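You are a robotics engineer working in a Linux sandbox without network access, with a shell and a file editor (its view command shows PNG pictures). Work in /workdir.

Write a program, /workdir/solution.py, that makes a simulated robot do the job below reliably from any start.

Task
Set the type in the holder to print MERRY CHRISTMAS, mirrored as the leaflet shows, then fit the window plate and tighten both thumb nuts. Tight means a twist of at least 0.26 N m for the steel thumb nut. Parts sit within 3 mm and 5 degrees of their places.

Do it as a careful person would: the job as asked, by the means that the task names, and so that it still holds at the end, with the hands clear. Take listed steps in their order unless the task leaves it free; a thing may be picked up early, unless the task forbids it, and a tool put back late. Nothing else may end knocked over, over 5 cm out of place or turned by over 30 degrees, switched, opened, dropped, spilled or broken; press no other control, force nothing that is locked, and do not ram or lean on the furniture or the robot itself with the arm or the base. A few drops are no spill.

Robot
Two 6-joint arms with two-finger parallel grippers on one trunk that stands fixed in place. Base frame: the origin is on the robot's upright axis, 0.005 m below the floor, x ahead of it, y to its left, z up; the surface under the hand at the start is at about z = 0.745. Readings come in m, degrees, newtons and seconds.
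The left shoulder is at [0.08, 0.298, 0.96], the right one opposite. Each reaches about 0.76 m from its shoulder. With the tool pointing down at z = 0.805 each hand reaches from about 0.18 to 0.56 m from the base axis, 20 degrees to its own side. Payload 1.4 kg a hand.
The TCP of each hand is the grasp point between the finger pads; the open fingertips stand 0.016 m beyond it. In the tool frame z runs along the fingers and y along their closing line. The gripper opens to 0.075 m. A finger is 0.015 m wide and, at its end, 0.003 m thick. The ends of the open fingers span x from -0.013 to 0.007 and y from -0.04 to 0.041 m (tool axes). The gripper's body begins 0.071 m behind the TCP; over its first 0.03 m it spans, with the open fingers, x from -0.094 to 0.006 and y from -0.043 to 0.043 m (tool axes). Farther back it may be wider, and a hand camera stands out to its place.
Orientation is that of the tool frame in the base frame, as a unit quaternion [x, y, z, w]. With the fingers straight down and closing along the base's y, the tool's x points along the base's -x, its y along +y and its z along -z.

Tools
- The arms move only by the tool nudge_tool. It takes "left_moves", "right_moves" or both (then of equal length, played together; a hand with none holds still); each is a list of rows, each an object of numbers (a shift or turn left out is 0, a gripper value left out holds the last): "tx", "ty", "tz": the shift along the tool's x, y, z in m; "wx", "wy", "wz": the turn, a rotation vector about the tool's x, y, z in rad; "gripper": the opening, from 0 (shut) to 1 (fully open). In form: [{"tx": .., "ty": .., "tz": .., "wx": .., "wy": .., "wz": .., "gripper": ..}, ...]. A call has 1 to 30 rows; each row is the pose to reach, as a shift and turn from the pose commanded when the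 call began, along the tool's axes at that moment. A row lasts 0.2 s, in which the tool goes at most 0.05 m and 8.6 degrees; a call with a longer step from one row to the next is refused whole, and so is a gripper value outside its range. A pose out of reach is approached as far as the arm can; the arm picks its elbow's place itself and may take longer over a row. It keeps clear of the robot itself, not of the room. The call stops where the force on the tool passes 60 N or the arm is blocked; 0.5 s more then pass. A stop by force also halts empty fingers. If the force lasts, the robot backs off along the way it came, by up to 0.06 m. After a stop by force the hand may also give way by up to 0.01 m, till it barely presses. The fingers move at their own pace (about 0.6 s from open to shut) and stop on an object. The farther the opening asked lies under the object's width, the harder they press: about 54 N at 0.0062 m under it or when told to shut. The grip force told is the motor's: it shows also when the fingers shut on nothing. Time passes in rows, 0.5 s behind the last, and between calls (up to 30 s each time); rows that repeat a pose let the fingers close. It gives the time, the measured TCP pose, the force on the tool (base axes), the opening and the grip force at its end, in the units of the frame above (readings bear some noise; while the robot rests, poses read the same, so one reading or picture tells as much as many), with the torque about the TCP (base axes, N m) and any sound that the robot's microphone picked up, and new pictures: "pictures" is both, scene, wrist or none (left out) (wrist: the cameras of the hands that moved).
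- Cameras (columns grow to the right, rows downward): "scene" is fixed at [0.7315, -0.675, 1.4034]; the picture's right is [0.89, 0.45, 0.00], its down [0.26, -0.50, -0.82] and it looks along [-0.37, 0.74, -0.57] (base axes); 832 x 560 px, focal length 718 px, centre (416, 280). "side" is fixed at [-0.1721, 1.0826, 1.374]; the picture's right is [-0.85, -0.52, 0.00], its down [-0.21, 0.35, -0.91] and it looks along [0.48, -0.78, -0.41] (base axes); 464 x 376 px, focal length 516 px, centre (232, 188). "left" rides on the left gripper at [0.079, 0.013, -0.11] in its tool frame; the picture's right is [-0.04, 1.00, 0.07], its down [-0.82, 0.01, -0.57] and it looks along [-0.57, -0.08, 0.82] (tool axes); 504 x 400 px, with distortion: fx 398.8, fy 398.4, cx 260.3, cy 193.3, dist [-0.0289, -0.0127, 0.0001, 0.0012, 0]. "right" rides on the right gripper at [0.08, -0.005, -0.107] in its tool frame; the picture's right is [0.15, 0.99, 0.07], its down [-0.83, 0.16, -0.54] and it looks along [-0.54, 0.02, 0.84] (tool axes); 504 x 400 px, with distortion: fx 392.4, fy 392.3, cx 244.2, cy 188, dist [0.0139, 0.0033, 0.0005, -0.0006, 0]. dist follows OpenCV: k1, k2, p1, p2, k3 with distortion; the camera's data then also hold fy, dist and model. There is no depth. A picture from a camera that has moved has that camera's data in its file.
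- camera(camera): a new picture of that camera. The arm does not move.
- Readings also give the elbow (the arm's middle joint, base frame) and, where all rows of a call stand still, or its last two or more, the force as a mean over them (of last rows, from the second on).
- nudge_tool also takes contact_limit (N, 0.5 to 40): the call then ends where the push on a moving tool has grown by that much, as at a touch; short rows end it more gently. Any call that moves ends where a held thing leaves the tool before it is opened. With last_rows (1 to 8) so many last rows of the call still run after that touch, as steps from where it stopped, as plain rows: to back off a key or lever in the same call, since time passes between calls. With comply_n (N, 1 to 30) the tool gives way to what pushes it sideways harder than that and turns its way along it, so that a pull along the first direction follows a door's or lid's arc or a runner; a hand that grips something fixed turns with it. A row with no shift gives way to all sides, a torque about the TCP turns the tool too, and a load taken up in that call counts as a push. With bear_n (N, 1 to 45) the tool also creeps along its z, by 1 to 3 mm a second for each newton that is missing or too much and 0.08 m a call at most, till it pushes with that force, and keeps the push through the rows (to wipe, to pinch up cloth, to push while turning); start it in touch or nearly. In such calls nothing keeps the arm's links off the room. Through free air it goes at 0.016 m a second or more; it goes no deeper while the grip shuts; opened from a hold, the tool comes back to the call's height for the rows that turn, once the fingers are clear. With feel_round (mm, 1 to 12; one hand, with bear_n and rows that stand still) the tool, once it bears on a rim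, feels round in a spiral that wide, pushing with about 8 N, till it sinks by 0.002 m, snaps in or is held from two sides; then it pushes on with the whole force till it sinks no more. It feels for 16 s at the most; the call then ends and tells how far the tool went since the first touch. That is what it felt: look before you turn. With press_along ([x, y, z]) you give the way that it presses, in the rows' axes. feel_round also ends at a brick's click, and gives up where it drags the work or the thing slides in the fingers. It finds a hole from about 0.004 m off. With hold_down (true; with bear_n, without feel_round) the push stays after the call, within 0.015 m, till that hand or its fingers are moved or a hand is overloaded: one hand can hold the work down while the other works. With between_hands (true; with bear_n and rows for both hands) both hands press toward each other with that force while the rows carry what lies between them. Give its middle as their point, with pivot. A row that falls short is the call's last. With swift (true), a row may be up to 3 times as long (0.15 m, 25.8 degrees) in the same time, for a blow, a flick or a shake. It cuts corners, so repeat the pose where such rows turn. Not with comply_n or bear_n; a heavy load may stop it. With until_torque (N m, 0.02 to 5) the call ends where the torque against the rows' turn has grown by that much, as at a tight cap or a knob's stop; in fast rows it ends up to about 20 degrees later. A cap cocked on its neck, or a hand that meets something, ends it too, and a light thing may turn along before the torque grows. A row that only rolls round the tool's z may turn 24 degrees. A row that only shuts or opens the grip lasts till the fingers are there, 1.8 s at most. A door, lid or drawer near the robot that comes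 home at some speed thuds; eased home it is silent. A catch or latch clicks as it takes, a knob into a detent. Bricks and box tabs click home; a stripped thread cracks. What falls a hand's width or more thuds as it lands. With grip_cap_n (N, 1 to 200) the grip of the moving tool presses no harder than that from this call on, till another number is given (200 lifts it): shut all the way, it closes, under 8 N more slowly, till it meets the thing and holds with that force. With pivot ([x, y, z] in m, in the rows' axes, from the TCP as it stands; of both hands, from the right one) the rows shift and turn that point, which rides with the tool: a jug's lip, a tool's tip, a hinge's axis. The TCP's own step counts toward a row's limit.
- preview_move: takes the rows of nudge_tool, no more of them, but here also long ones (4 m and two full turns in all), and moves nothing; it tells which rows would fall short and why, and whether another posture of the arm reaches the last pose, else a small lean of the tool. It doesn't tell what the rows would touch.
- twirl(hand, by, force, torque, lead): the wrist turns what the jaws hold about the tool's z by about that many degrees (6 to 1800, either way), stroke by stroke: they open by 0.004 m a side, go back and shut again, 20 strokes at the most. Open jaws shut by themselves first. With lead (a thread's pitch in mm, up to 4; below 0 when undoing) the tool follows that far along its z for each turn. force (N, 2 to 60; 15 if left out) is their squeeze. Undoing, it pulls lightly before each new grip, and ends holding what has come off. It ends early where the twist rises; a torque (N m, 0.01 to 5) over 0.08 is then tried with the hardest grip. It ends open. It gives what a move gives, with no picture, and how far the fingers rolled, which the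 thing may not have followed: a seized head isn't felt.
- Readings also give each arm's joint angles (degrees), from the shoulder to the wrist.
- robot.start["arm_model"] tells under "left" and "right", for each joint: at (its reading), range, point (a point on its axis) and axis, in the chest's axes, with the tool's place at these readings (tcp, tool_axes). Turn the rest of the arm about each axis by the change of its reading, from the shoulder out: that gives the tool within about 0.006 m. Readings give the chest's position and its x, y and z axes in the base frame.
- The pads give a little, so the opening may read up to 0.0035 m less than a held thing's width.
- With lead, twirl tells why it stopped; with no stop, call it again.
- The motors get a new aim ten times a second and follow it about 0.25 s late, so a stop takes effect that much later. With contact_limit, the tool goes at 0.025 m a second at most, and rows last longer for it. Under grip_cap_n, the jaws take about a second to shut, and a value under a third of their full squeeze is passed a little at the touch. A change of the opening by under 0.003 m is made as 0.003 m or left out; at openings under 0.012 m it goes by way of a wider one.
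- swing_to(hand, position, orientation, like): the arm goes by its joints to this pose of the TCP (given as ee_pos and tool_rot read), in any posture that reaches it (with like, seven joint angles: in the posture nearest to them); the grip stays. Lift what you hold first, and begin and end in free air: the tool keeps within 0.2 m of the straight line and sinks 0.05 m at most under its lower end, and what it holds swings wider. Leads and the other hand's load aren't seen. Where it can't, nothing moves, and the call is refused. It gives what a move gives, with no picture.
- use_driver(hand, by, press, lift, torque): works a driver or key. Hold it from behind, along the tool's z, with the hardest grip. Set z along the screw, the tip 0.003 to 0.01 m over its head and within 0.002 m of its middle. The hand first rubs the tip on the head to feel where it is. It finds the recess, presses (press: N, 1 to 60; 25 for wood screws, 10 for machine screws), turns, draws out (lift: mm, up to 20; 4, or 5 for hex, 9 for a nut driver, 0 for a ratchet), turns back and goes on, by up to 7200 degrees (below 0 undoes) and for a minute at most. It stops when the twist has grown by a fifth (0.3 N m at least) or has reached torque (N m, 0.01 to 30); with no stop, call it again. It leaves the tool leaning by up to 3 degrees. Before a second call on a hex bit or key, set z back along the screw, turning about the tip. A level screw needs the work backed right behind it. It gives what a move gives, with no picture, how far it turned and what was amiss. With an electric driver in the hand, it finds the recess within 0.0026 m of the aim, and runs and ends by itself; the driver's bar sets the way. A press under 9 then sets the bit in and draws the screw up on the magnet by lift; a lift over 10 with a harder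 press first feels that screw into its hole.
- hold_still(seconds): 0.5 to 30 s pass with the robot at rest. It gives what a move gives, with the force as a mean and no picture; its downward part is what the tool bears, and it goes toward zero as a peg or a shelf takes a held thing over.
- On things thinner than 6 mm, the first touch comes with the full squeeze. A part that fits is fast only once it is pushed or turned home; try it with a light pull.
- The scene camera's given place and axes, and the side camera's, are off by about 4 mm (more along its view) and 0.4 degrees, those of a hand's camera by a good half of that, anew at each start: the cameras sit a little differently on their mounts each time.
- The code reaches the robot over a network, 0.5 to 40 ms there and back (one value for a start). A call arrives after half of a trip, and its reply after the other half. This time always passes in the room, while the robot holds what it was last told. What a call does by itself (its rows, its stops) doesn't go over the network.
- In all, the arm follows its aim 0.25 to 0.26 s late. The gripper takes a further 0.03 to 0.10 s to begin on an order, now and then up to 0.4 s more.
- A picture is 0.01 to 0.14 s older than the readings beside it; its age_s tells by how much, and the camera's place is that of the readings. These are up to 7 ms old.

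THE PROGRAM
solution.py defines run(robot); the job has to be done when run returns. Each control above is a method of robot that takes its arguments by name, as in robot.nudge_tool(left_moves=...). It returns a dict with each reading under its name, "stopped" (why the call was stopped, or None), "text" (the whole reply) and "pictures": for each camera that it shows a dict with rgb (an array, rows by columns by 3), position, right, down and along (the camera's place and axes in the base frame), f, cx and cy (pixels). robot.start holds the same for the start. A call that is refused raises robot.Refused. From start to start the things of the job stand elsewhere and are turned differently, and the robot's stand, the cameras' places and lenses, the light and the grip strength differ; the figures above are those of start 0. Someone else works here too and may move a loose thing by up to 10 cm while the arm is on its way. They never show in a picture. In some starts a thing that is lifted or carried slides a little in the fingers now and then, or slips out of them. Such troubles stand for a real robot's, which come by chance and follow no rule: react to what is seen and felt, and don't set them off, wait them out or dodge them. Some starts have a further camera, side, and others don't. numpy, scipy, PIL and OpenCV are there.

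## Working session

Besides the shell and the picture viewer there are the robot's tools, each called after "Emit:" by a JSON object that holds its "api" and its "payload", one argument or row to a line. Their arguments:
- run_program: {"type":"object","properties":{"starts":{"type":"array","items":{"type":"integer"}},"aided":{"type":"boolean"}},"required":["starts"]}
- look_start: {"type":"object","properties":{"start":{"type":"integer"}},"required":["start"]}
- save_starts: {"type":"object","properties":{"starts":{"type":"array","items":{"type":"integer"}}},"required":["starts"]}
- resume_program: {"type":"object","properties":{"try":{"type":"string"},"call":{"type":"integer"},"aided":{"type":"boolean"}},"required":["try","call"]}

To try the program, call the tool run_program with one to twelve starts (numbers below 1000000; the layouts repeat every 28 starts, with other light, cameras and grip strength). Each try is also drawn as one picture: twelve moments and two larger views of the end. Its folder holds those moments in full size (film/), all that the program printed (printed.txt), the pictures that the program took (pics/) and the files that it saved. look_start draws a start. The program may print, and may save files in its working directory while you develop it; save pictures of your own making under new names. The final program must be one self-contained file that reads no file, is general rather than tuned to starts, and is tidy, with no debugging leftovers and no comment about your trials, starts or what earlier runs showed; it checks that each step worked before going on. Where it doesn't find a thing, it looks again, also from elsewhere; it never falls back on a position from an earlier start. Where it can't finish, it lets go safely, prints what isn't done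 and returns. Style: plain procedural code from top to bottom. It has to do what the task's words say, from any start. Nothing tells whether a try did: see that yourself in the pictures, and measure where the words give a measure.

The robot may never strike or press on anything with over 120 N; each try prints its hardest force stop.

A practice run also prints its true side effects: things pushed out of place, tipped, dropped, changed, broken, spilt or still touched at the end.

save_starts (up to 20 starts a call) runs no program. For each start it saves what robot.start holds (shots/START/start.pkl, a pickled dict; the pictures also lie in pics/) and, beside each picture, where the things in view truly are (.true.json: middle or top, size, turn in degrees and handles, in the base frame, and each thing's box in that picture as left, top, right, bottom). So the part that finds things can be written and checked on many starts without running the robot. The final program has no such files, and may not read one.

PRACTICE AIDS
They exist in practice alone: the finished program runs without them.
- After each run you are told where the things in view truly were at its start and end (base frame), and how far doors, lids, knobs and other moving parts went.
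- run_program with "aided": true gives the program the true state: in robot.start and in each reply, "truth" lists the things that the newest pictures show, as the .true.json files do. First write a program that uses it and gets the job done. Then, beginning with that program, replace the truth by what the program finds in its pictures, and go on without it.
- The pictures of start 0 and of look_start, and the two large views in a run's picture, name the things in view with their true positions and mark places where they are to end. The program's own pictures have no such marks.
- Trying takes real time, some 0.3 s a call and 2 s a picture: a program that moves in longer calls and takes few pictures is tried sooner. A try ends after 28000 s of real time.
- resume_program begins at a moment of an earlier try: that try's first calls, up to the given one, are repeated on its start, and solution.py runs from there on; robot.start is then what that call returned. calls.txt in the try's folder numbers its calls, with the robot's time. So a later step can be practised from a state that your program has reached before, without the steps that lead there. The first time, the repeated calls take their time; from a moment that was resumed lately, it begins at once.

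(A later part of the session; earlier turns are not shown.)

```bash
cd /workdir && cat src/e_shapes.py src/f_calibrate.py src/h_survey.py
```

```text
# ---------------------------------------------------------------- the parts' shapes, in 260ths of the holder's length

UP = (0, 0, 1)
HOLDER_HEIGHT, POCKET_DEPTH, STUD_X, STUD_HEIGHT = 19.5, 6.5, 115, 18.5
PLATE_THICKNESS, NUT_RADIUS, NUT_HEIGHT, FACE_HEIGHT = 4, 13, 10, 28.5

# The mirrored type faces: stroke width, half width and half height of the face, and strokes as x, y, x, y, ...
FACES = {
    "A": (2.1, 9, 6.1, [(-5.1, -7, 0, 7, 5.1, -7), (-3, -2, 3, -2)]),
    "C": (2.2, 9, 9, [(-4.6, 3.4, -2.3, 5.2, 1, 5.4, 3.4, 4.2, 4.6, 1.4, 4.6, -1.4, 3.4, -4.2, 1, -5.4, -2.3, -5.2,
                       -4.6, -3.4)]),
    "E": (2.6, 5.4, 6.7, [(-6, 5.8, 6, 5.8), (-6, -5.8, 6, -5.8), (4, -6, 4, 6), (-3.7, 0, 4, 0)]),
    "H": (2.5, 9, 6.2, [(-4, -7, -4, 7), (4, -7, 4, 7), (-4, 0.2, 4, 0.2)]),
    "I": (2.9, 9, 7.1, [(0, -7, 0, 7)]),
    "M": (1.5, 9, 7, [(-3.7, -7, -3.7, 7), (3.7, -7, 3.7, 7), (-3.4, 7, 0, -6.3, 3.4, 7)]),
    "R": (2.3, 9, 6.2, [(4.1, -7, 4.1, 7), (4, 5.4, -1.8, 5.5, -4.3, 3.7, -4.3, 1.3, -2, -0.6, 4, -0.4),
                        (-1.3, -0.8, -5.2, -7)]),
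    "S": (2.4, 9, 9, [(-4, 4.5, -1.3, 6, 2, 5.8, 4.1, 4, 3.6, 1.4, -4, -0.9, -4.7, -4, -2.1, -5.8, 2.3, -5.7, 4.5, -3.9)]),
    "T": (2.8, 5.8, 7, [(-6, 6.1, 6, 6.1), (0, -7, 0, 6)]),
    "Y": (2.5, 9, 6.8, [(-4.9, 7, 0, -1, 4.9, 7), (0, -1, 0, -7)]),
    "*": (1.2, 9, 9, [(0, 0, 0, 6.9), (-2, 6.05, 0, 4.15, 2, 6.05)]),
}


def holder_shape(unit):
    """Origin in the middle of the top face, y toward the short pocket."""
    edges = [edge_loop(rectangle(130, 42), 0, 4), edge_loop(rectangle(130, 42), -HOLDER_HEIGHT, 8)]
    for half_length, y in ((79.3, -21), (61.8, 21)):
        edges += [edge_loop(rectangle(half_length, 13.2, y)[::-1], 0, 4, UP),
                  edge_loop(rectangle(half_length, 13.2, y), -POCKET_DEPTH, 6, UP)]
    boxes = [box(130, 42, -HOLDER_HEIGHT, -POCKET_DEPTH), box(130, 7.8, -HOLDER_HEIGHT, 0)]
    for side in (1, -1):
        boxes += [box(130, 3.9, -HOLDER_HEIGHT, 0, 0, side * 38.1), box(25.35, 42, -HOLDER_HEIGHT, 0, side * 104.65),
                  box(34.1, 21, -HOLDER_HEIGHT, 0, side * 95.9, 21), box(3, 3, -1, STUD_HEIGHT, side * STUD_X)]
    return shape_of(edges, boxes, unit)


def plate_shape(unit):
    """Origin in the middle of the lower face, y toward the short window."""
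    side = [(97.5, -40), (97.5, -17), (134, -17), (134, 17), (97.5, 17), (97.5, 40)]
    edges = [edge_loop(circle(3.5, 10, x), PLATE_THICKNESS, 3) for x in (STUD_X, -STUD_X)]
    for z, step in ((PLATE_THICKNESS, 4), (0, 8)):
        edges += [edge_loop(corners, z, step) for corners in
                  (side + [(-x, -y) for x, y in side], rectangle(81.5, 10.7, -21), rectangle(64, 10.7, 21))]
    parts = [(81.5, 10.3, 0, 0)]
    for s in (1, -1):
        parts += [(97.5, 4.15, 0, s * 35.85), (8, 40, s * 89.5, 0), (16.75, 20, s * 80.75, 20), (26.25, 17, s * 107.75, 0)]
    return shape_of(edges, [box(a, b, 0, PLATE_THICKNESS, x, y) for a, b, x, y in parts], unit)


def nut_shape(unit):
    """Origin in the middle of the lower face."""
    edges = [edge_loop(circle(NUT_RADIUS, 40), NUT_HEIGHT, 9), edge_loop(circle(3, 14)[::-1], NUT_HEIGHT, 9, UP)]
    return shape_of(edges, [box(NUT_RADIUS * np.cos(a), NUT_RADIUS * np.sin(a), 0, NUT_HEIGHT)
                            for a in np.array([22, 45, 68]) * DEG], unit)


@functools.cache
def ink(sign):
    """A type face as seen from above: 20 x 20 units, ten pixels to the unit, rows along its y."""
    width, half_width, half_height, strokes = FACES[sign]
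    image = np.zeros((201, 201), np.uint8)
    for stroke, angle in itertools.product(strokes, np.arange(6 if sign == "*" else 1) * 60 * DEG):
        corners = np.reshape(stroke, (-1, 2)) @ spin(2, angle)[:2, :2]
        cv2.polylines(image, [np.int32(corners * 10 + 100.5)], False, 1, round(width * 10 - 0.5))
    away = np.abs(np.arange(-100, 101)) / 10
    return image * (away <= half_width) * (away[:, None] <= half_height)


@functools.cache
def block_shape(unit, sign=None):
    """Origin in the middle of the foot's sole, y toward the letter's head."""
    edges = [edge_loop(rectangle(8.5, 12.5), z, 2.5) for z in (0, 5.7)] + [edge_loop(rectangle(8.25, 9.3), 27.8, 1.5)]
    for y in (1, -1):
        edges.append(edge_line((-8.5, 9.4 * y, 5.7), (8.5, 9.4 * y, 5.7), 2.5))
        for x in (8.5, -8.5):
            edges += [edge_line((x, 9.4 * y, 6.5), (x, 9.4 * y, 26.5), 2), edge_line((x, 12.5 * y, 0), (x, 12.5 * y, 5.7), 2)]
    for outline in cv2.findContours(ink(sign), cv2.RETR_LIST, cv2.CHAIN_APPROX_NONE)[0] if sign else ():
        edges.append(edge_loop((outline[::15, 0] / 10 - 10).tolist(), FACE_HEIGHT, 9, UP))
    return shape_of(edges, [box(8.5, 12.5, 0, 5.7), box(8.5, 9.4, 0, 27.8)], unit)


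def thing_of(kind, pose, sign=None):
    unit = world["unit"]
    shape = block_shape(unit, sign) if kind == "block" else \
        {"holder": holder_shape, "plate": plate_shape, "nut": nut_shape}[kind](unit)
    return {"kind": kind, "sign": sign, "shape": shape, "pose": pose}


def middle_of(thing):
    return apply(thing["pose"], thing["shape"]["middle"])


def covers_for(thing, reach=0.07):
    """The other things that may hide a part of this one."""
    return [(other["shape"]["boxes"], other["pose"]) for other in world["things"] if other is not thing and
            norm(middle_of(other) - middle_of(thing)) < thing["shape"]["radius"] + other["shape"]["radius"] + reach]


def off_mat(points):
    """How far points lie outside the mat's outline (below 0: inside)."""
    return (np.abs(apply(inv(world["mat"]), points))[..., :2] - world["mat size"]).max(-1)


def floor_at(points):
    return np.where(off_mat(points) < 0, MAT_TOP, TABLE_TOP)


def resting(shape, axes, place, floor):
    """The pose with these axes whose middle is over the place and whose lowest corner is on the floor."""
    x, y, _ = place - axes[:3, :3] @ shape["middle"]
    return pose_of((x, y, floor - (shape["corners"] @ axes[2, :3]).min()), axes[:3, :3])


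# ---------------------------------------------------------------- calibrating the arms on the holder

def viewpoints(hand, point, distances, leans, yaws):
    """Tool poses within reach that show the point in the free upper part of the picture, with their joint angles."""
    arm = arms[hand]
    line = sight_lines(dict(arm["optics"], pose=arm["camera"]), (252, 90))[0]
    azimuth = np.arctan2(*(point - SHOULDER[hand])[1::-1])
    distance, lean, yaw = np.array(list(itertools.product(distances, leans, yaws))).T
    seen = arm["camera"][:3, 3] + distance[:, None] * line / norm(line)
    poses = shift(*point) @ spin(2, azimuth) @ spin(1, -lean) @ spin(2, yaw - azimuth) @ spin(1, np.pi) @ shift(*-seen.T)
    q, room = readings_for(hand, poses)
    good = (room > 4 * DEG) & (q[:, 2] > -58 * DEG) & (lowest(hand, poses) > MAT_TOP + 0.055) & (poses[:, 0, 3] > 0.17)
    return poses[good], q[good]


def holder_by_colour(view):
    """Roughly where a wooden oblong lies on the green mat, and how well (0 to 1) it stands out."""
    grid = level_grid((0.22, -0.42), (0.8, 0.42), MAT_TOP + 0.015, 0.004)
    pixels = project(view, grid)
    free, tint = sample(view["free"], pixels), redness(sample(view["rgb"], pixels))
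    greenest = np.percentile(tint, 5)
    wood, mat = free * (tint > greenest + 0.22), free * (tint < greenest + 0.12)
    patch, best = level_grid((-0.18, -0.18), (0.181, 0.181), 0, 0.004), (0, None)
    for yaw, unit in itertools.product(np.arange(-135, -44, 3) * DEG, np.array([0.92, 1, 1.08, 1.16]) * MM):
        beyond = (np.abs(apply(spin(2, -yaw), patch))[..., :2] / unit - [131, 46]).max(2)
        inside, ring = np.float32(beyond < 0), np.float32((beyond > 0) & (beyond < 16))
        score = cv2.filter2D(wood, -1, inside / inside.sum()) * cv2.filter2D(mat, -1, ring / ring.sum())
        if score.max() >= best[0]:
            x, y, _ = grid.reshape(-1, 3)[score.argmax()]
            best = (score.max(), shift(x, y, MAT_TOP + HOLDER_HEIGHT * world["unit"]) @ spin(2, yaw))
    return best


def fit_holder(view, guess, covers=()):
    """Fit the holder in one view near a guess. Gives the merit, the pose and its information matrix."""
    shape, shifts, trials = holder_shape(world["unit"]), square_shifts(0.014, 0.002), []
    sparse, spread = dict(shape, edges=shape["edges"][::3]), np.repeat((0.02, 0.08), 3)
    for yaw in (0, -3 * DEG, 3 * DEG):
        start = guess @ spin(2, yaw)
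        for pose in (start, shift(*shifts[merits([view], sparse, start, shifts, covers).argmax()]) @ start):
            pose = fit([view], sparse, pose, spread, (14, 9, 6, 4), covers)[0]
            slides = np.arange(-0.07, 0.07, 0.001)[:, None] * pose[:3, 0]
            pose = shift(*slides[merits([view], shape, pose, slides, covers).argmax()]) @ pose
            pose, information = fit([view], shape, pose, spread, (4, 2.5, 1.5), covers)
            trials.append((merit([view], shape, pose, covers), pose, information + np.diag(spread ** -2)))
        score, pose, information = max(trials, key=lambda trial: trial[0])
        if score > 0.6:
            break
    dbg("sight", score, offset(pose, guess) / np.repeat((MM, DEG), 3))
    return score, pose, information


def sight_holder(view, guess):
    """The holder's pose as seen from a camera, for the calibration, or None."""
    score, pose, information = fit_holder(view, guess)
    if score < 0.53:
        return None
    scatter = 3 * inv(information) + np.diag(np.repeat((0.5 * MM, 0.08 * DEG), 3) ** 2)
    seen = inv(view["pose"]) @ pose
    seen[:3, 3] /= world["unit"]
    return {"hand": view["hand"], "links": view["links"], "seen": seen, "weight": inv(np.linalg.cholesky(scatter))}


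def adjust_arms():
    """Find the arms' and cameras' errors and the holder's place and size that explain all sightings of it."""
    hands = [hand for hand in HANDS if any(sighting["hand"] == hand for sighting in world["sightings"])]
    data = {hand: [np.array([sighting[key] for sighting in world["sightings"] if sighting["hand"] == hand])
                   for key in ("links", "seen", "weight")] for hand in hands}
    start = world["holder"]["pose"]

    def misfit(x):
        world["unit"] = unit = (1.03 + 0.05 * x[3]) * MM
        holder = shift(*start[:2, 3] + 0.1 * x[:2], MAT_TOP + HOLDER_HEIGHT * unit) @ spin(2, heading(start) + x[2])
        world["holder"]["pose"], misses = holder, [x]
        for hand, own in zip(hands, x[4:].reshape(-1, 24)):
            arm, (links, seen, weight) = arms[hand], data[hand]
            arm["errors"] = own[:18] * ERROR_SPREAD
            arm["camera"] = displaced(arm["mount"], own[18:] * MOUNT_SPREAD)
            camera = true_pose(hand, links, arm["errors"]) @ arm["camera"]
            places = (camera @ (seen[:, :, 3:] * [[unit], [unit], [unit], [1]]))[:, :3, 0] - holder[:3, 3]
            turns = turn_vector((camera @ seen)[:, :3, :3] @ holder[:3, :3].T)
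            miss = (weight @ np.c_[places, turns][..., None])[..., 0]
            misses.append((miss / (1 + (miss ** 2).sum(1, keepdims=True) / 25) ** 0.25).ravel())
        return np.concatenate(misses)

    misses = misfit(least_squares(misfit, np.zeros(4 + 24 * len(hands)), method="lm", ftol=1e-3).x)
    return norm(misses[4 + 24 * len(hands):].reshape(-1, 6), axis=1)


def find_holder(hand):
    """Look about for the holder with an arm that is not calibrated yet."""
    known = [world["holder"]["pose"][:2, 3]] if "holder" in world else []
    for x, y in known + [(0.53, 0), (0.53, -0.15), (0.53, 0.15), (0.43, 0), (0.63, 0)]:
        aim = np.array([x, y, MAT_TOP])
        for distance in (0.4, 0.34):
            poses, _ = viewpoints(hand, aim, [distance], np.arange(10, 51, 10) * DEG, [0])
            if not len(poses):
                break
            travel(hand, poses[0], FULL_OPENING)
            view = look(hand)
            score, guess = holder_by_colour(view)
            dbg("colour", score, guess[:2, 3], heading(guess) / DEG)
            sighting = score > 0.5 and sight_holder(view, guess)
            if sighting:
                world.setdefault("holder", {"kind": "holder", "pose": guess})
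                return sighting
            if score < 0.1:
                break
            aim = guess[:3, 3]
    raise Unfinished("the type holder was not found")


def calibrate(hand):
    """Look at the holder from postures that differ as much as possible."""
    work_with(hand)
    world["sightings"].append(find_holder(hand))
    adjust_arms()
    holder = world["holder"]
    poses, joints = viewpoints(hand, holder["pose"][:3, 3], (0.23, 0.3, 0.38), np.arange(-10, 41, 10) * DEG,
                               heading(holder["pose"]) + np.arange(-10, 191, 20) * DEG)
    safe = (lowest(hand, poses) > TRAVEL_HEIGHT) & (poses[:, 0, 3] < holder["pose"][0, 3] + 0.03)
    poses, joints = poses[safe], joints[safe] * [3, 1, 1, 1.5, 2, 1]
    chosen = [joints[:, 5].argmin()]
    for _ in range(8):
        chosen.append(norm(joints[:, None] - joints[chosen], axis=2).min(1).argmax())
    for view in tour(hand, poses[chosen]):
        sighting = sight_holder(view, holder["pose"])
        if sighting:
            world["sightings"].append(sighting)
            misses = adjust_arms()
    dbg("calibrated", hand, misses, world["unit"] / MM, "\n", arms[hand]["errors"][:3] / MM, arms[hand]["errors"][3:12] / DEG, offset(arms[hand]["camera"], arms[hand]["mount"]) / np.repeat((MM, DEG), 3))


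# ---------------------------------------------------------------- surveying the table

def covering_poses(targets, distance, times):
    """Tool poses of each hand from which every target point is seen so many times."""
    options = []
    for hand in HANDS:
        arm = arms[hand]
        free = cv2.erode(past_fingers(hand, FULL_OPENING), np.ones((33, 33)))
        own = targets[targets[:, 1] * SIDE[hand] > -0.05]
        for aim in own[::1 + len(own) // 60]:
            for pose in viewpoints(hand, aim, [distance], np.arange(0, 31, 10) * DEG, np.arange(-90, 91, 45) * DEG)[0]:
                camera = pose @ arm["camera"]
                lines = camera[:3, 3] - targets
                shown = (sample(free, project(dict(arm["optics"], pose=camera), targets)) > 0.99) \
                    & (norm(lines, axis=1) < np.minimum(1.3 * distance, 1.6 * lines[:, 2]))
                if pose[0, 3] < world["back"] - 0.13:
                    options.append((hand, pose, camera[:3, 3], shown))
    chosen, need = {hand: [] for hand in HANDS}, np.full(len(targets), times)
    while options:
        hand, pose, eye, shown = max(options, key=lambda option: (need[option[3]] ** 2).sum())
        if (need[shown] ** 2).sum() < 1 + len(targets) / 100:
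            break
        chosen[hand].append(pose)
        need = np.maximum(need - shown, 0)
        options = [option for option in options if norm(option[2] - eye) > 0.05]
    return chosen


def tour(hand, poses):
    """Take a picture from each of the poses, the nearest first."""
    poses = list(poses)
    while poses:
        work_with(hand)
        poses.sort(key=lambda pose: -norm(offset(pose, tool(hand)) * np.repeat((3, 1), 3)))
        travel(hand, poses.pop(), FULL_OPENING)
        yield look(hand)


def close_views(place, count, distances=(0.2, 0.24, 0.28)):
    """Pictures of a place from near by: the first from above, the others from other sides."""
    hand = "left" if place[1] > 0 else "right"
    poses, _ = viewpoints(hand, place, distances, np.arange(-10, 41, 10) * DEG, np.arange(-150, 151, 30) * DEG)
    poses = poses[leaflet_room(hand_places(hand, poses, FULL_OPENING)).min(1) > 0.02]
    if not len(poses):
        return []
    lines = (poses @ arms[hand]["camera"])[:, :3, 3] - place
    distance = norm(lines, axis=1)
    lines /= distance[:, None]
    quality = lines[:, 2] - 2 * distance
    chosen = [quality.argmax()]
    while len(chosen) < count:
        chosen.append((quality + norm(lines[:, None] - lines[chosen], axis=2).min(1).clip(0, 0.6)).argmax())
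    return list(tour(hand, poses[chosen]))


def things_of(kind):
    return [thing for thing in world["things"] if thing["kind"] == kind]


def seated_things():
    return [thing for thing in world["things"] if "seat" in thing]


def loose_things(kinds=("block", "nut")):
    return [thing for thing in world["things"] if thing["kind"] in kinds and "seat" not in thing]


def forget(thing):
    world["things"] = [other for other in world["things"] if other is not thing]


def all_found():
    return len(things_of("block")) >= len("".join(ROWS)) and len(things_of("nut")) >= 2


def search(views, low, high):
    """Add the things between two corners to the known ones, looking closer where the views leave doubt."""
    for _ in range(2):
        for place in unexplained_places(views, low, high):
            block = standing_block(best_views(views, place, 3), place, 0.016)
            world["things"] += [block] if block else []
    for place in unexplained_places(views, low, high)[:14]:
        if not all_found() and all(box_distances(place, thing) > 0.008 for thing in world["things"]):
            near = close_views(place, 3)
            thing = near and identify(near, place, 0.028)
            dbg("  inspected", place / MM, thing and (thing["kind"], thing["sign"], thing["merit"]))
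            world["things"] += [thing] if thing else []


def views_of_area(low, high):
    targets = level_grid(low, high, MAT_TOP + 0.01, 0.04).reshape(-1, 3)
    poses = covering_poses(targets, 0.31, 2)
    return [view for hand in HANDS[::-1] for view in tour(hand, poses[hand])]


def find_again(thing):
    """Look for a block or nut that is not as expected: first where it should be, then round about."""
    place = middle_of(thing) * [1, 1, 0] + [0, 0, MAT_TOP + 0.012]
    forget(thing)
    views = close_views(place, 3)
    found = views and identify(views, place, 0.028)
    dbg("  again", place / MM, found and (found["kind"], found["sign"], found["merit"], middle_of(found)))
    if found:
        world["things"].append(found)
    else:
        low, high = np.maximum(place[:2] - 0.14, (0.18, -0.6)), np.minimum(place[:2] + 0.14, (0.85, 0.6))
        search(views + views_of_area(low, high), low, high)


def survey():
    """Look over the whole table and note where everything lies."""
    world["back"] = world["holder"]["pose"][0, 3] + 0.19
    world["holder"] = thing_of("holder", world["holder"]["pose"])
    views = views_of_area((0.18, -0.52), (world["back"] + 0.03, 0.521))
    find_mat(views)
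    world["plate"] = find_plate(views)
    world["things"] = [world["holder"], world["plate"]]
    search(views, (0.16, -0.56), (0.85, 0.56))
```

```bash
cd /workdir && cat src/g_recognise.py src/i_plan.py
```

```text
# ---------------------------------------------------------------- recognising things

def shows(view, place, size=0.014):
    return sample(view["free"], project(view, place + CORNERS * size)).min() > 0.99


def best_views(views, place, count):
    def quality(view):
        line = view["pose"][:3, 3] - place
        return line[2] / norm(line) ** 2.5 * (1 if shows(view, place) else 0.3)
    return sorted((view for view in views if shows(view, place, 0.004)), key=quality)[::-1][:count]


def evened(rows):
    rows = rows - rows.mean(-1, keepdims=True)
    return rows / (norm(rows, axis=-1, keepdims=True) + 1e-6)


DISC = np.hypot(*np.mgrid[-8:9, -8:9]) < 8.6


@functools.cache
def face_patterns():
    """Every type face at every turn of 6 degrees, one pixel to the unit, rows along x."""
    names, patterns = list(itertools.product(FACES, np.arange(0, 360, 6) * DEG)), []
    soft = {sign: cv2.GaussianBlur(np.float32(ink(sign)), (0, 0), 8) for sign in FACES}
    for sign, yaw in names:
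        patterns.append(-sample(soft[sign], apply(spin(2, -yaw), level_grid((-8, -8), (9, 9), 0, 1.0)[DISC])[:, :2] * 10 + 100))
    return names, evened(np.array(patterns))


def read_face(view, frame, reach):
    """The type face that fits best near the origin of a frame, in its xy plane: likeness, sign and block pose."""
    unit, (names, patterns) = world["unit"], face_patterns()
    size = round(reach / unit) + 8
    grid = level_grid((-size, -size), (size + 1, size + 1), 0, 1.0) * unit
    windows = sliding_window_view(sample(view["rgb"], project(view, apply(frame, grid)))[..., 0], DISC.shape)[..., DISC]
    contrast = np.minimum(windows.std(-1) / (0.13 * windows.mean(-1) + 1), 1)
    likeness = (evened(windows) * contrast[..., None]).reshape(-1, DISC.sum()) @ patterns.T
    where, which = np.unravel_index(likeness.argmax(), likeness.shape)
    (x, y, _), (sign, yaw) = grid[8:-8, 8:-8].reshape(-1, 3)[where], names[which]
    return likeness.max(), sign, frame @ shift(x, y, -FACE_HEIGHT * unit) @ spin(2, yaw)


def search_outline(views, shape, poses, reach):
    """Try each pose at all level shifts within reach (mm). Gives (merit, best shifted pose) for each, the best first."""
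    centre, size = apply(poses[0], shape["middle"]), reach + 45
    grid = centre + level_grid((-size, -size), (size + 1, size + 1), 0, 1.0) * MM
    angles = np.arange(12) * 15 * DEG
    totals, counts = np.zeros((len(poses), 2 * reach + 1, 2 * reach + 1)), np.full(len(poses), 15)
    for view in views:
        eye, pixels = view["pose"][:3, 3], project(view, grid)
        maps = edge_merit(view, pixels, np.c_[np.cos(angles), np.sin(angles)][:, None, None], False)
        windows = sliding_window_view(maps, totals.shape[1:], axis=(1, 2))
        for k, pose in enumerate(poses):
            points, _, normals = edge_pixels(view, in_sight(view, shape, pose), pose)
            level = eye + (points - eye) * ((centre[2] - eye[2]) / (points[:, 2:] - eye[2]))
            row, column = np.clip(np.round((level - centre)[:, :2] / MM).astype(int) + 45, 0, 90).T
            direction = np.round(np.arctan2(normals[:, 1], normals[:, 0]) / angles[1]).astype(int) % 12
            totals[k] += cv2.dilate(windows[direction, row, column].sum(0), np.ones((3, 3)))
            counts[k] += len(points)
    shifts = square_shifts(reach * MM, MM)
    found = [(total.max() / count, shift(*shifts[cv2.blur(total, (3, 3)).argmax()]) @ pose)
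             for total, count, pose in zip(totals, counts, poses)]
    return sorted(found, key=lambda one: -one[0])


def refine(views, thing, tilt=0.003, covers=()):
    """Fit a thing that rests on the table in several views, which may disagree by a few millimetres."""
    shape, pose, shifts = thing["shape"], thing["pose"], square_shifts(0.003, 0.00075)
    for reaches in ((3, 2), (2, 1.5)):
        own = np.array([shifts[merits([view], shape, pose, shifts, covers).argmax()] for view in views])
        pose, shifts = shift(*own.mean(0)) @ pose, square_shifts(0.0006, 0.0003)
        views = [dict(view, pose=shift(*own.mean(0) - move) @ view["pose"]) for view, move in zip(views, own)]
        pose = fit(views, shape, pose, (0.005, 0.005, 0.0002 + tilt / 100, tilt, tilt, 0.1), reaches, covers)[0]
    return dict(thing, pose=pose, merit=merit(views, shape, pose, covers))


def slopes_at(place, angles):
    """The ways a thing may rest at a place, as turn and floor height: level or, at the mat's edge, leaning."""
    if abs(off_mat(place)) > 0.028:
        return [(np.eye(4), floor_at(place))]
    outward = (off_mat(place + MM * np.eye(3)) - off_mat(place)) / MM
    return [(np.eye(4), MAT_TOP), (np.eye(4), TABLE_TOP)] + \
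        [(pose_of(np.zeros(3), turn(np.cross(UP, outward) * angle * DEG)), TABLE_TOP) for angle in angles]


def standing_block(views, place, reach):
    """The standing or leaning block that is clearly borne out near a place, or None."""
    guesses = []
    for slope, floor in slopes_at(place, (24,)):
        top = floor + world["unit"] * (FACE_HEIGHT if slope[2, 2] == 1 else 31)
        readings = [read_face(view, shift(place[0], place[1], top) @ slope, reach) for view in views]
        for sign in {sign for likeness, sign, _ in readings if likeness > 0.74}:
            likeness, _, pose = max((reading for reading in readings if reading[1] == sign), key=lambda one: one[0])
            for yaw in np.arange(3 if sign == "*" else 1) * 60 * DEG:
                block = refine(views, thing_of("block", pose @ spin(2, yaw), sign), 0.003 if slope[2, 2] == 1 else 0.1)
                guesses.append((block["merit"] + likeness + 0.1 * (sign == "*"), block))
    score, block = max((guess for guess in guesses if not overlaps(guess[1])), key=lambda one: one[0], default=(0, None))
    dbg("   standing", score, block and (block["sign"], round(block["merit"], 2)))
    return block if score > 1.24 else None


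def best_resting(views, kind, lies, place, reach):
    """The thing of a kind that is best borne out near a place, lying in one of the given ways."""
    shape, tilt = thing_of(kind, None)["shape"], 0.1 if abs(off_mat(place)) < 0.028 else 0.003
    poses = [resting(shape, slope @ lie, place, floor) for slope, floor in slopes_at(place, (20,)) for lie in lies]
    guesses = [refine(views, thing_of(kind, pose), tilt)
               for _, pose in search_outline(views, shape, poses, round(reach / MM))[:3]]
    return max(guesses, key=lambda thing: thing["merit"])


def identify(views, place, reach):
    """The block or nut that close views show near a place, or None."""
    block = standing_block(views, place, reach)
    if block:
        return block
    nut = best_resting(views, "nut", [np.eye(4)], place, reach)
    dbg("   nut", nut["merit"])
    if nut["merit"] > 0.65 and not overlaps(nut):
        return nut
    yaws = spin(2, np.arange(0, 360, 12) * DEG)
    guesses = [best_resting(views, "block", lies, place, reach)
               for lies in (yaws[:15], yaws @ spin(1, 90 * DEG), yaws @ spin(0, 98 * DEG))]
    dbg("   lying", np.array([guess["merit"] for guess in guesses]))
    guesses.append(dict(nut, merit=nut["merit"] - 0.1))
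    return max((one for one in guesses if one["merit"] > 0.4 and not overlaps(one)), key=lambda one: one["merit"], default=None)


def overhead(views, grid, picture_of, share):
    """For each grid point, the value that this share of the views that show it stay under."""
    layers = []
    for view in views:
        lines, pixels = view["pose"][:3, 3] - grid, project(view, grid)
        good = (sample(view["free"], pixels) > 0.99) & (norm(lines, axis=-1) < 1.9 * lines[..., 2])
        layers.append(np.where(good, sample(picture_of(view), pixels), np.inf))
    layers = np.sort(layers, axis=0)
    rank = (share * (np.isfinite(layers).sum(0) - 1)).astype(int)
    return np.nan_to_num(np.take_along_axis(layers, rank[None], 0)[0], posinf=np.nan)


def largest_oblong(mask, grid):
    """Pose (x along the long side, toward the robot's right) and half size of the largest patch of a mask."""
    outlines = cv2.findContours(cv2.morphologyEx(np.uint8(mask), cv2.MORPH_OPEN, np.ones((3, 3))),
                                cv2.RETR_EXTERNAL, cv2.CHAIN_APPROX_NONE)[0]
    if not outlines:
        raise Unfinished("the mat was not found")
    column, row = max(outlines, key=cv2.contourArea)[:, 0].T
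    (x, y), size, angle = cv2.minAreaRect(np.float32(grid[row, column, :2] / MM))
    yaw = wrap((angle + 90 * (size[0] > size[1])) * DEG, np.pi) - np.pi / 2
    return shift(x * MM, y * MM, grid[0, 0, 2]) @ spin(2, yaw), np.sort(size)[::-1] * MM / 2


def mat_coloured(views, grid):
    tint = overhead(views, grid, lambda view: redness(view["rgb"]), 0.5)
    green, other = np.nanpercentile(tint, (10, 70))
    return tint < 0.6 * green + 0.4 * other


def find_mat(views):
    """The mat, and the stretch of its far edge behind which the leaflet stands."""
    grid = level_grid((0.2, -0.65), (0.9, 0.65), MAT_TOP, 0.003)
    world["mat"], world["mat size"] = largest_oblong(mat_coloured(views, grid), grid)
    along = np.arange(-0.4, 0.4, 0.005)
    strip = apply(world["mat"], level_grid((-0.4, 0.025), (0.4, 0.06), 0, 0.005) + [0, world["mat size"][1], 0])
    blue = np.nan_to_num(overhead(views, strip, lambda view: view["rgb"][..., 2] / (view["rgb"][..., 1] + 10), 0.5)).max(1)
    white = along[cv2.medianBlur(np.float32(blue), 5)[:, 0] > 0.87 * np.percentile(blue, 90)]
    world["leaflet"] = (white.min() - 0.01, white.max() + 0.01) if len(white) else (-0.4, 0.4)


def find_plate(views):
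    """The dark plate, lying on its battens or anywhere else."""
    unit, grid = world["unit"], level_grid((0.15, -0.55), (0.85, 0.55), MAT_TOP + 0.01, 0.004)
    light = overhead(views, grid, lambda view: view["rgb"].max(2) / np.median(view["rgb"][:150].max(2)), 0.5)
    dark = np.float32((light < 0.6) & ~mat_coloured(views, grid) & in_work_area(grid))
    patch, shape, spots = level_grid((-0.16, -0.16), (0.161, 0.161), 0, 0.004), plate_shape(unit), []
    for yaw in np.arange(0, 180, 4) * DEG:
        x, y, _ = np.abs(apply(spin(2, -yaw), patch)).transpose(2, 0, 1) / unit
        inside, ring = (x < 98) & (y < 40) | (x < 134) & (y < 17), (x < 160) & (y < 65)
        score = cv2.filter2D(dark, -1, inside / inside.sum() - ring / ring.sum()) * (grid[..., 0] > 0.25)
        spots.append((score.max(), shift(*grid.reshape(-1, 3)[score.argmax()]) @ spin(2, yaw)))
    guess = max(spots, key=lambda spot: spot[0])[1]
    views = sorted(views, key=lambda view: -len(in_sight(view, shape, guess)) / norm((view["pose"] - guess)[:3, 3]) ** 2)[:6]
    spread = (0.01, 0.01, 0.005, 0.03, 0.03, 0.1)
    poses = [fit(views, shape, guess @ spin(2, yaw), spread, (10, 6, 4, 3, 2))[0] for yaw in (0, np.pi)]
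    plates = [dict(thing_of("plate", pose), merit=merit(views, shape, pose)) for pose in poses]
    return max(plates, key=lambda plate: plate["merit"])


def in_work_area(points):
    along, across, _ = np.moveaxis(apply(inv(world["mat"]), points), -1, 0)
    half_length, half_depth = world["mat size"]
    at_leaflet = (along > world["leaflet"][0]) & (along < world["leaflet"][1])
    return (np.abs(along) < half_length + 0.17) & (across > -half_depth - 0.22) & (points[..., 0] > 0.16) \
        & (across < half_depth + np.where(at_leaflet, 0.008, 0.1))


def clutter(view):
    """Where a picture has edges of several directions close together; the mat's fine lines do not count."""
    red = np.log(cv2.GaussianBlur(cv2.morphologyEx(view["rgb"][..., 0], cv2.MORPH_OPEN, np.ones((4, 4))), (0, 0), 1) + 40)
    du, dv = cv2.Sobel(red, -1, 1, 0) / 8, cv2.Sobel(red, -1, 0, 1) / 8
    size = np.hypot(du, dv) + 1e-6
    weight = np.clip(size / 0.01 - 0.7, 0, 2) * view["free"] / size ** 2
    uu, uv, vv = (cv2.GaussianBlur(a * b * weight, (0, 0), 7) for a, b in ((du, du), (du, dv), (dv, dv)))
    return (uu + vv) / 2 - np.hypot((uu - vv) / 2, uv)


def box_distances(points, thing):
    """How far points are from a thing (below 0: inside it)."""
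    local, nearest = apply(inv(thing["pose"]), points), np.inf
    for low, high in thing["shape"]["boxes"]:
        beyond = np.maximum(low - local, local - high)
        nearest = np.minimum(nearest, norm(np.maximum(beyond, 0), axis=-1) + np.minimum(beyond.max(-1), 0))
    return nearest


def overlaps(thing):
    return any(box_distances(middle_of(thing), other) < 0.006 for other in world["things"])


def past_things(view):
    """The view without the parts in which known things are."""
    free = view["free"].copy()
    for thing in world["things"]:
        if apply(inv(view["pose"]), middle_of(thing))[2] > 0.05:
            blot(free, project(view, apply(thing["pose"], thing["shape"]["corners"])))
    return dict(view, free=free)


def unexplained_places(views, low, high):
    """Places between two corners where something small lies that is not among the known things, the likeliest first."""
    grid = level_grid(low, high, MAT_TOP + 0.012, 0.004)
    busy = np.nan_to_num(overhead([past_things(view) for view in views], grid, clutter, 0.3)) * in_work_area(grid)
    busy = cv2.GaussianBlur(busy, (0, 0), 1.5)
    peaks = (busy > 0.07) & (busy == cv2.dilate(busy, np.ones((9, 9))))
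    dbg("  busy", np.sort(busy[peaks])[::-1])
    return grid[peaks][np.argsort(-busy[peaks])]


# ---------------------------------------------------------------- choosing grips and places

def leaflet_room(points):
    """How far points are from the leaflet, which leans away behind the mat."""
    along, across, up = np.moveaxis(apply(inv(world["mat"]), points), -1, 0)
    before = (world["mat size"][1] + 0.008 - across) * np.sin(60 * DEG) + (up + 0.008) * np.cos(60 * DEG)
    return np.max([before, world["leaflet"][0] + 0.01 - along, along - world["leaflet"][1] + 0.01], axis=0)


def clearance(points, ignored=()):
    """How near (up to 0.02 m) the points come to the leaflet or to a thing that is not ignored."""
    room, points = min(leaflet_room(points).min(), 0.02), points[points[:, 2] < MAT_TOP + 0.07]
    for thing in world["things"]:
        near = points[norm(points - middle_of(thing), axis=1) < thing["shape"]["radius"] + 0.02]
        if len(near) and not any(thing is other for other in ignored):
            room = min(room, box_distances(near, thing).min())
    return room


def hand_room(hand, pose, width, ignored=()):
    """The hand's clearance at a pose. The fingers' ends may come down to the floor, the rest of it nearly."""
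    points = hand_places(hand, pose, width)
    upper = points[norm(points - apply(pose, TIP), axis=1) > 0.06]
    height = (upper[:, 2] - floor_at(upper)).min()
    return min(clearance(points, ignored), height + 0.006) if height > -0.002 else -1


def strain(hand, poses):
    """How awkward tool poses are for the arm: 0 when easy, infinite when out of reach or too near the robot."""
    q, room = readings_for(hand, poses, 1)
    cost = np.maximum(1 - room / (15 * DEG), 0) + np.maximum(-q[..., 2] - 40 * DEG, 0) + (q[..., 5] / (150 * DEG)) ** 2
    ahead = poses[..., 0, :] @ np.c_[[-0.044, 0, -0.24, 1], [-0.044, 0, -0.1, 1], arms[hand]["camera"][:, 3]]
    free = (ahead > [0.21, 0.2, 0.175]).all(-1) & (poses[..., 1, 3] * SIDE[hand] > -0.2)
    return np.where(free & (room > 1.5 * DEG), cost, np.inf)


def grip_pose(point, closing, pitch, twist=0.0):
    """The tool pose that closes along a direction with the fingers' ends 4 mm beyond a point."""
    ahead = np.cross(closing, UP)
    ahead /= norm(ahead)
    return pose_of(point, np.c_[ahead, closing, np.cross(ahead, closing)]) @ tool_pose((0, 0, 0), twist, pitch) \
        @ shift(0, 0, 0.004 - TIP[2])


def is_lying(block):
    return block["pose"][2, 2] < 0.7


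def carrying_grips(thing):
    """Ways to take a block or nut: tool pose, the thing's width between the pads, and a cost.

    The last few lean as far as the camera lets them and stop short, for things at the very end of the reach."""
    pose, unit, grips = thing["pose"], world["unit"], []
    leans = [(pitch * DEG, 0) for pitch in (*range(-30, 51, 5), 53, 56)] + [(56 * DEG, 0.003), (56 * DEG, 0.006)]
    if thing["kind"] == "nut":
        ways = [(spin(2, yaw * DEG)[:3, 1], 0, 2 * NUT_RADIUS) for yaw in range(0, 360, 6)]
    else:
        ways = [(side * pose[:3, axis], twist * DEG, width + 13 * abs(np.sin(twist * DEG)))
                for axis, width in ((0, 17), (1, 18.8)) if abs(pose[2, axis]) < 0.6
                for side in (1, -1) for twist in range(-48, 49, 12)]
        ways += [(side * pose[:3, 2], twist * DEG, 33) for side in (1, -1) for twist in range(-42, 43, 12) if is_lying(thing)]
    for pitch, short in leans:
        if thing["kind"] == "nut":
            point = pose[:3, 3] + [0, 0, 0.0055 + 0.004 * abs(np.sin(pitch))]
        else:
            point = apply(pose, (0, 0, 16 * unit)) + [0, 0, 0.002 + short * (not is_lying(thing))]
        for closing, twist, width in ways:
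            grips.append((shift(*short * np.cross(UP, closing)) @ grip_pose(point, closing, pitch, twist), width * unit,
                          0.7 * abs(pitch) + 6 * abs(twist) + 3 * abs(closing[2]) + 500 * short))
    return grips


def setting_grips(block):
    """Grips on the upper part of a block's front and back; the fingers lean so that they flare alike to both sides."""
    pose, unit = block["pose"], world["unit"]
    return [(pose @ grip_pose((-side * 0.0013, 0, 24.5 * unit), (0, side, 0), pitch * DEG), 18.8 * unit, abs(pitch - 20) / 8)
            for side in (1, -1) for pitch in (20, 15, 25)]


def reachable_grips(thing, grips, hands=HANDS):
    """Those of the grips that a hand can get to, the best first."""
    options = []
    for hand in hands if grips else ():
        for (pose, width, cost), awkward in zip(grips, strain(hand, np.array([one[0] for one in grips]))):
            if np.isfinite(awkward):
                options.append({"hand": hand, "hold": inv(pose) @ thing["pose"], "width": width, "cost": cost + awkward})
    return sorted(options, key=lambda option: option["cost"])


def plan_move(thing, grips, goals, costs=0.0, hands=HANDS, ignored=()):
    """The best of the grips with which a hand can bring the thing to one of the goal poses, or None."""
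    best, ignored, effort = {"cost": np.inf}, [thing, *ignored], 0
    for option in reachable_grips(thing, grips, hands) if len(goals) else ():
        hand, back, opening = option["hand"], inv(option["hold"]), option["width"] + GAPE
        if option["cost"] >= best["cost"] or effort > 40:
            break
        room = hand_room(hand, thing["pose"] @ back, opening, ignored)
        cost = option["cost"] + max(0.008 - room, 0) * 500
        if room < -0.002 or cost >= best["cost"]:
            continue
        total, effort = cost + costs + strain(hand, goals @ back), effort + 1
        total[lowest(hand, goals @ back, opening) < floor_at(goals[:, :3, 3]) - 0.003] = np.inf
        for k in np.argsort(total)[:60]:
            if total[k] < best["cost"] and hand_room(hand, goals[k] @ back, opening, ignored + seated_things()) > 0.004:
                best = dict(option, cost=total[k], goal=goals[k])
    return best if "goal" in best else None


def free_spots(thing, count=10):
    """Level places with room around them, in easy reach of a hand, and a cost for each."""
    grid = level_grid((0.26, -0.5), (0.52, 0.501), 0, 0.02).reshape(-1, 3)
    grid[:, 2] = floor_at(grid)
    across = apply(inv(world["mat"]), grid)[:, 1]
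    grid = grid[(np.abs(off_mat(grid)) > 0.026) & (across > -world["mat size"][1] - 0.17) & in_work_area(grid)]
    others = [other for other in world["things"] + world["reserved"] if other is not thing]
    room = np.min([box_distances(grid + [0, 0, 0.008], other) for other in others], axis=0)
    spots, costs = [], []
    for hand in HANDS:
        radius = norm((grid - SHOULDER[hand])[:, :2], axis=1)
        cost = np.maximum(0.07 - room, 0) * 60 + np.maximum(np.abs(radius - 0.33) - 0.07, 0) * 8 + 100 * (room < 0.035)
        for _ in range(count):
            spots.append(grid[cost.argmin()])
            costs.append(cost.min())
            cost[norm(grid - spots[-1], axis=1) < 0.05] = np.inf
    return np.array(spots), np.array(costs)


def handy_poses(thing, attitude, grips):
    """Poses on free spots, in an attitude turned any way, at which a hand can use one of the grips; and their costs."""
    spots, costs = free_spots(thing)
    turned = [resting(thing["shape"], spin(2, yaw * DEG) @ attitude, np.zeros(3), 0) for yaw in range(0, 360, 20)]
    poses = (shift(*spots.T)[:, None] @ np.array(turned)).reshape(-1, 4, 4)
    ease = np.full(len(poses), np.inf)
    for hand, (pose, width, _) in grips:
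        tools = poses @ inv(thing["pose"]) @ pose
        for k, cost in enumerate(strain(hand, tools)):
            if cost < ease[k] and hand_room(hand, tools[k], width + GAPE, [thing]) > 0.006:
                ease[k] = cost
    costs = np.repeat(costs, len(turned)) + 2 * ease
    return poses[costs < 50], costs[costs < 50]
```

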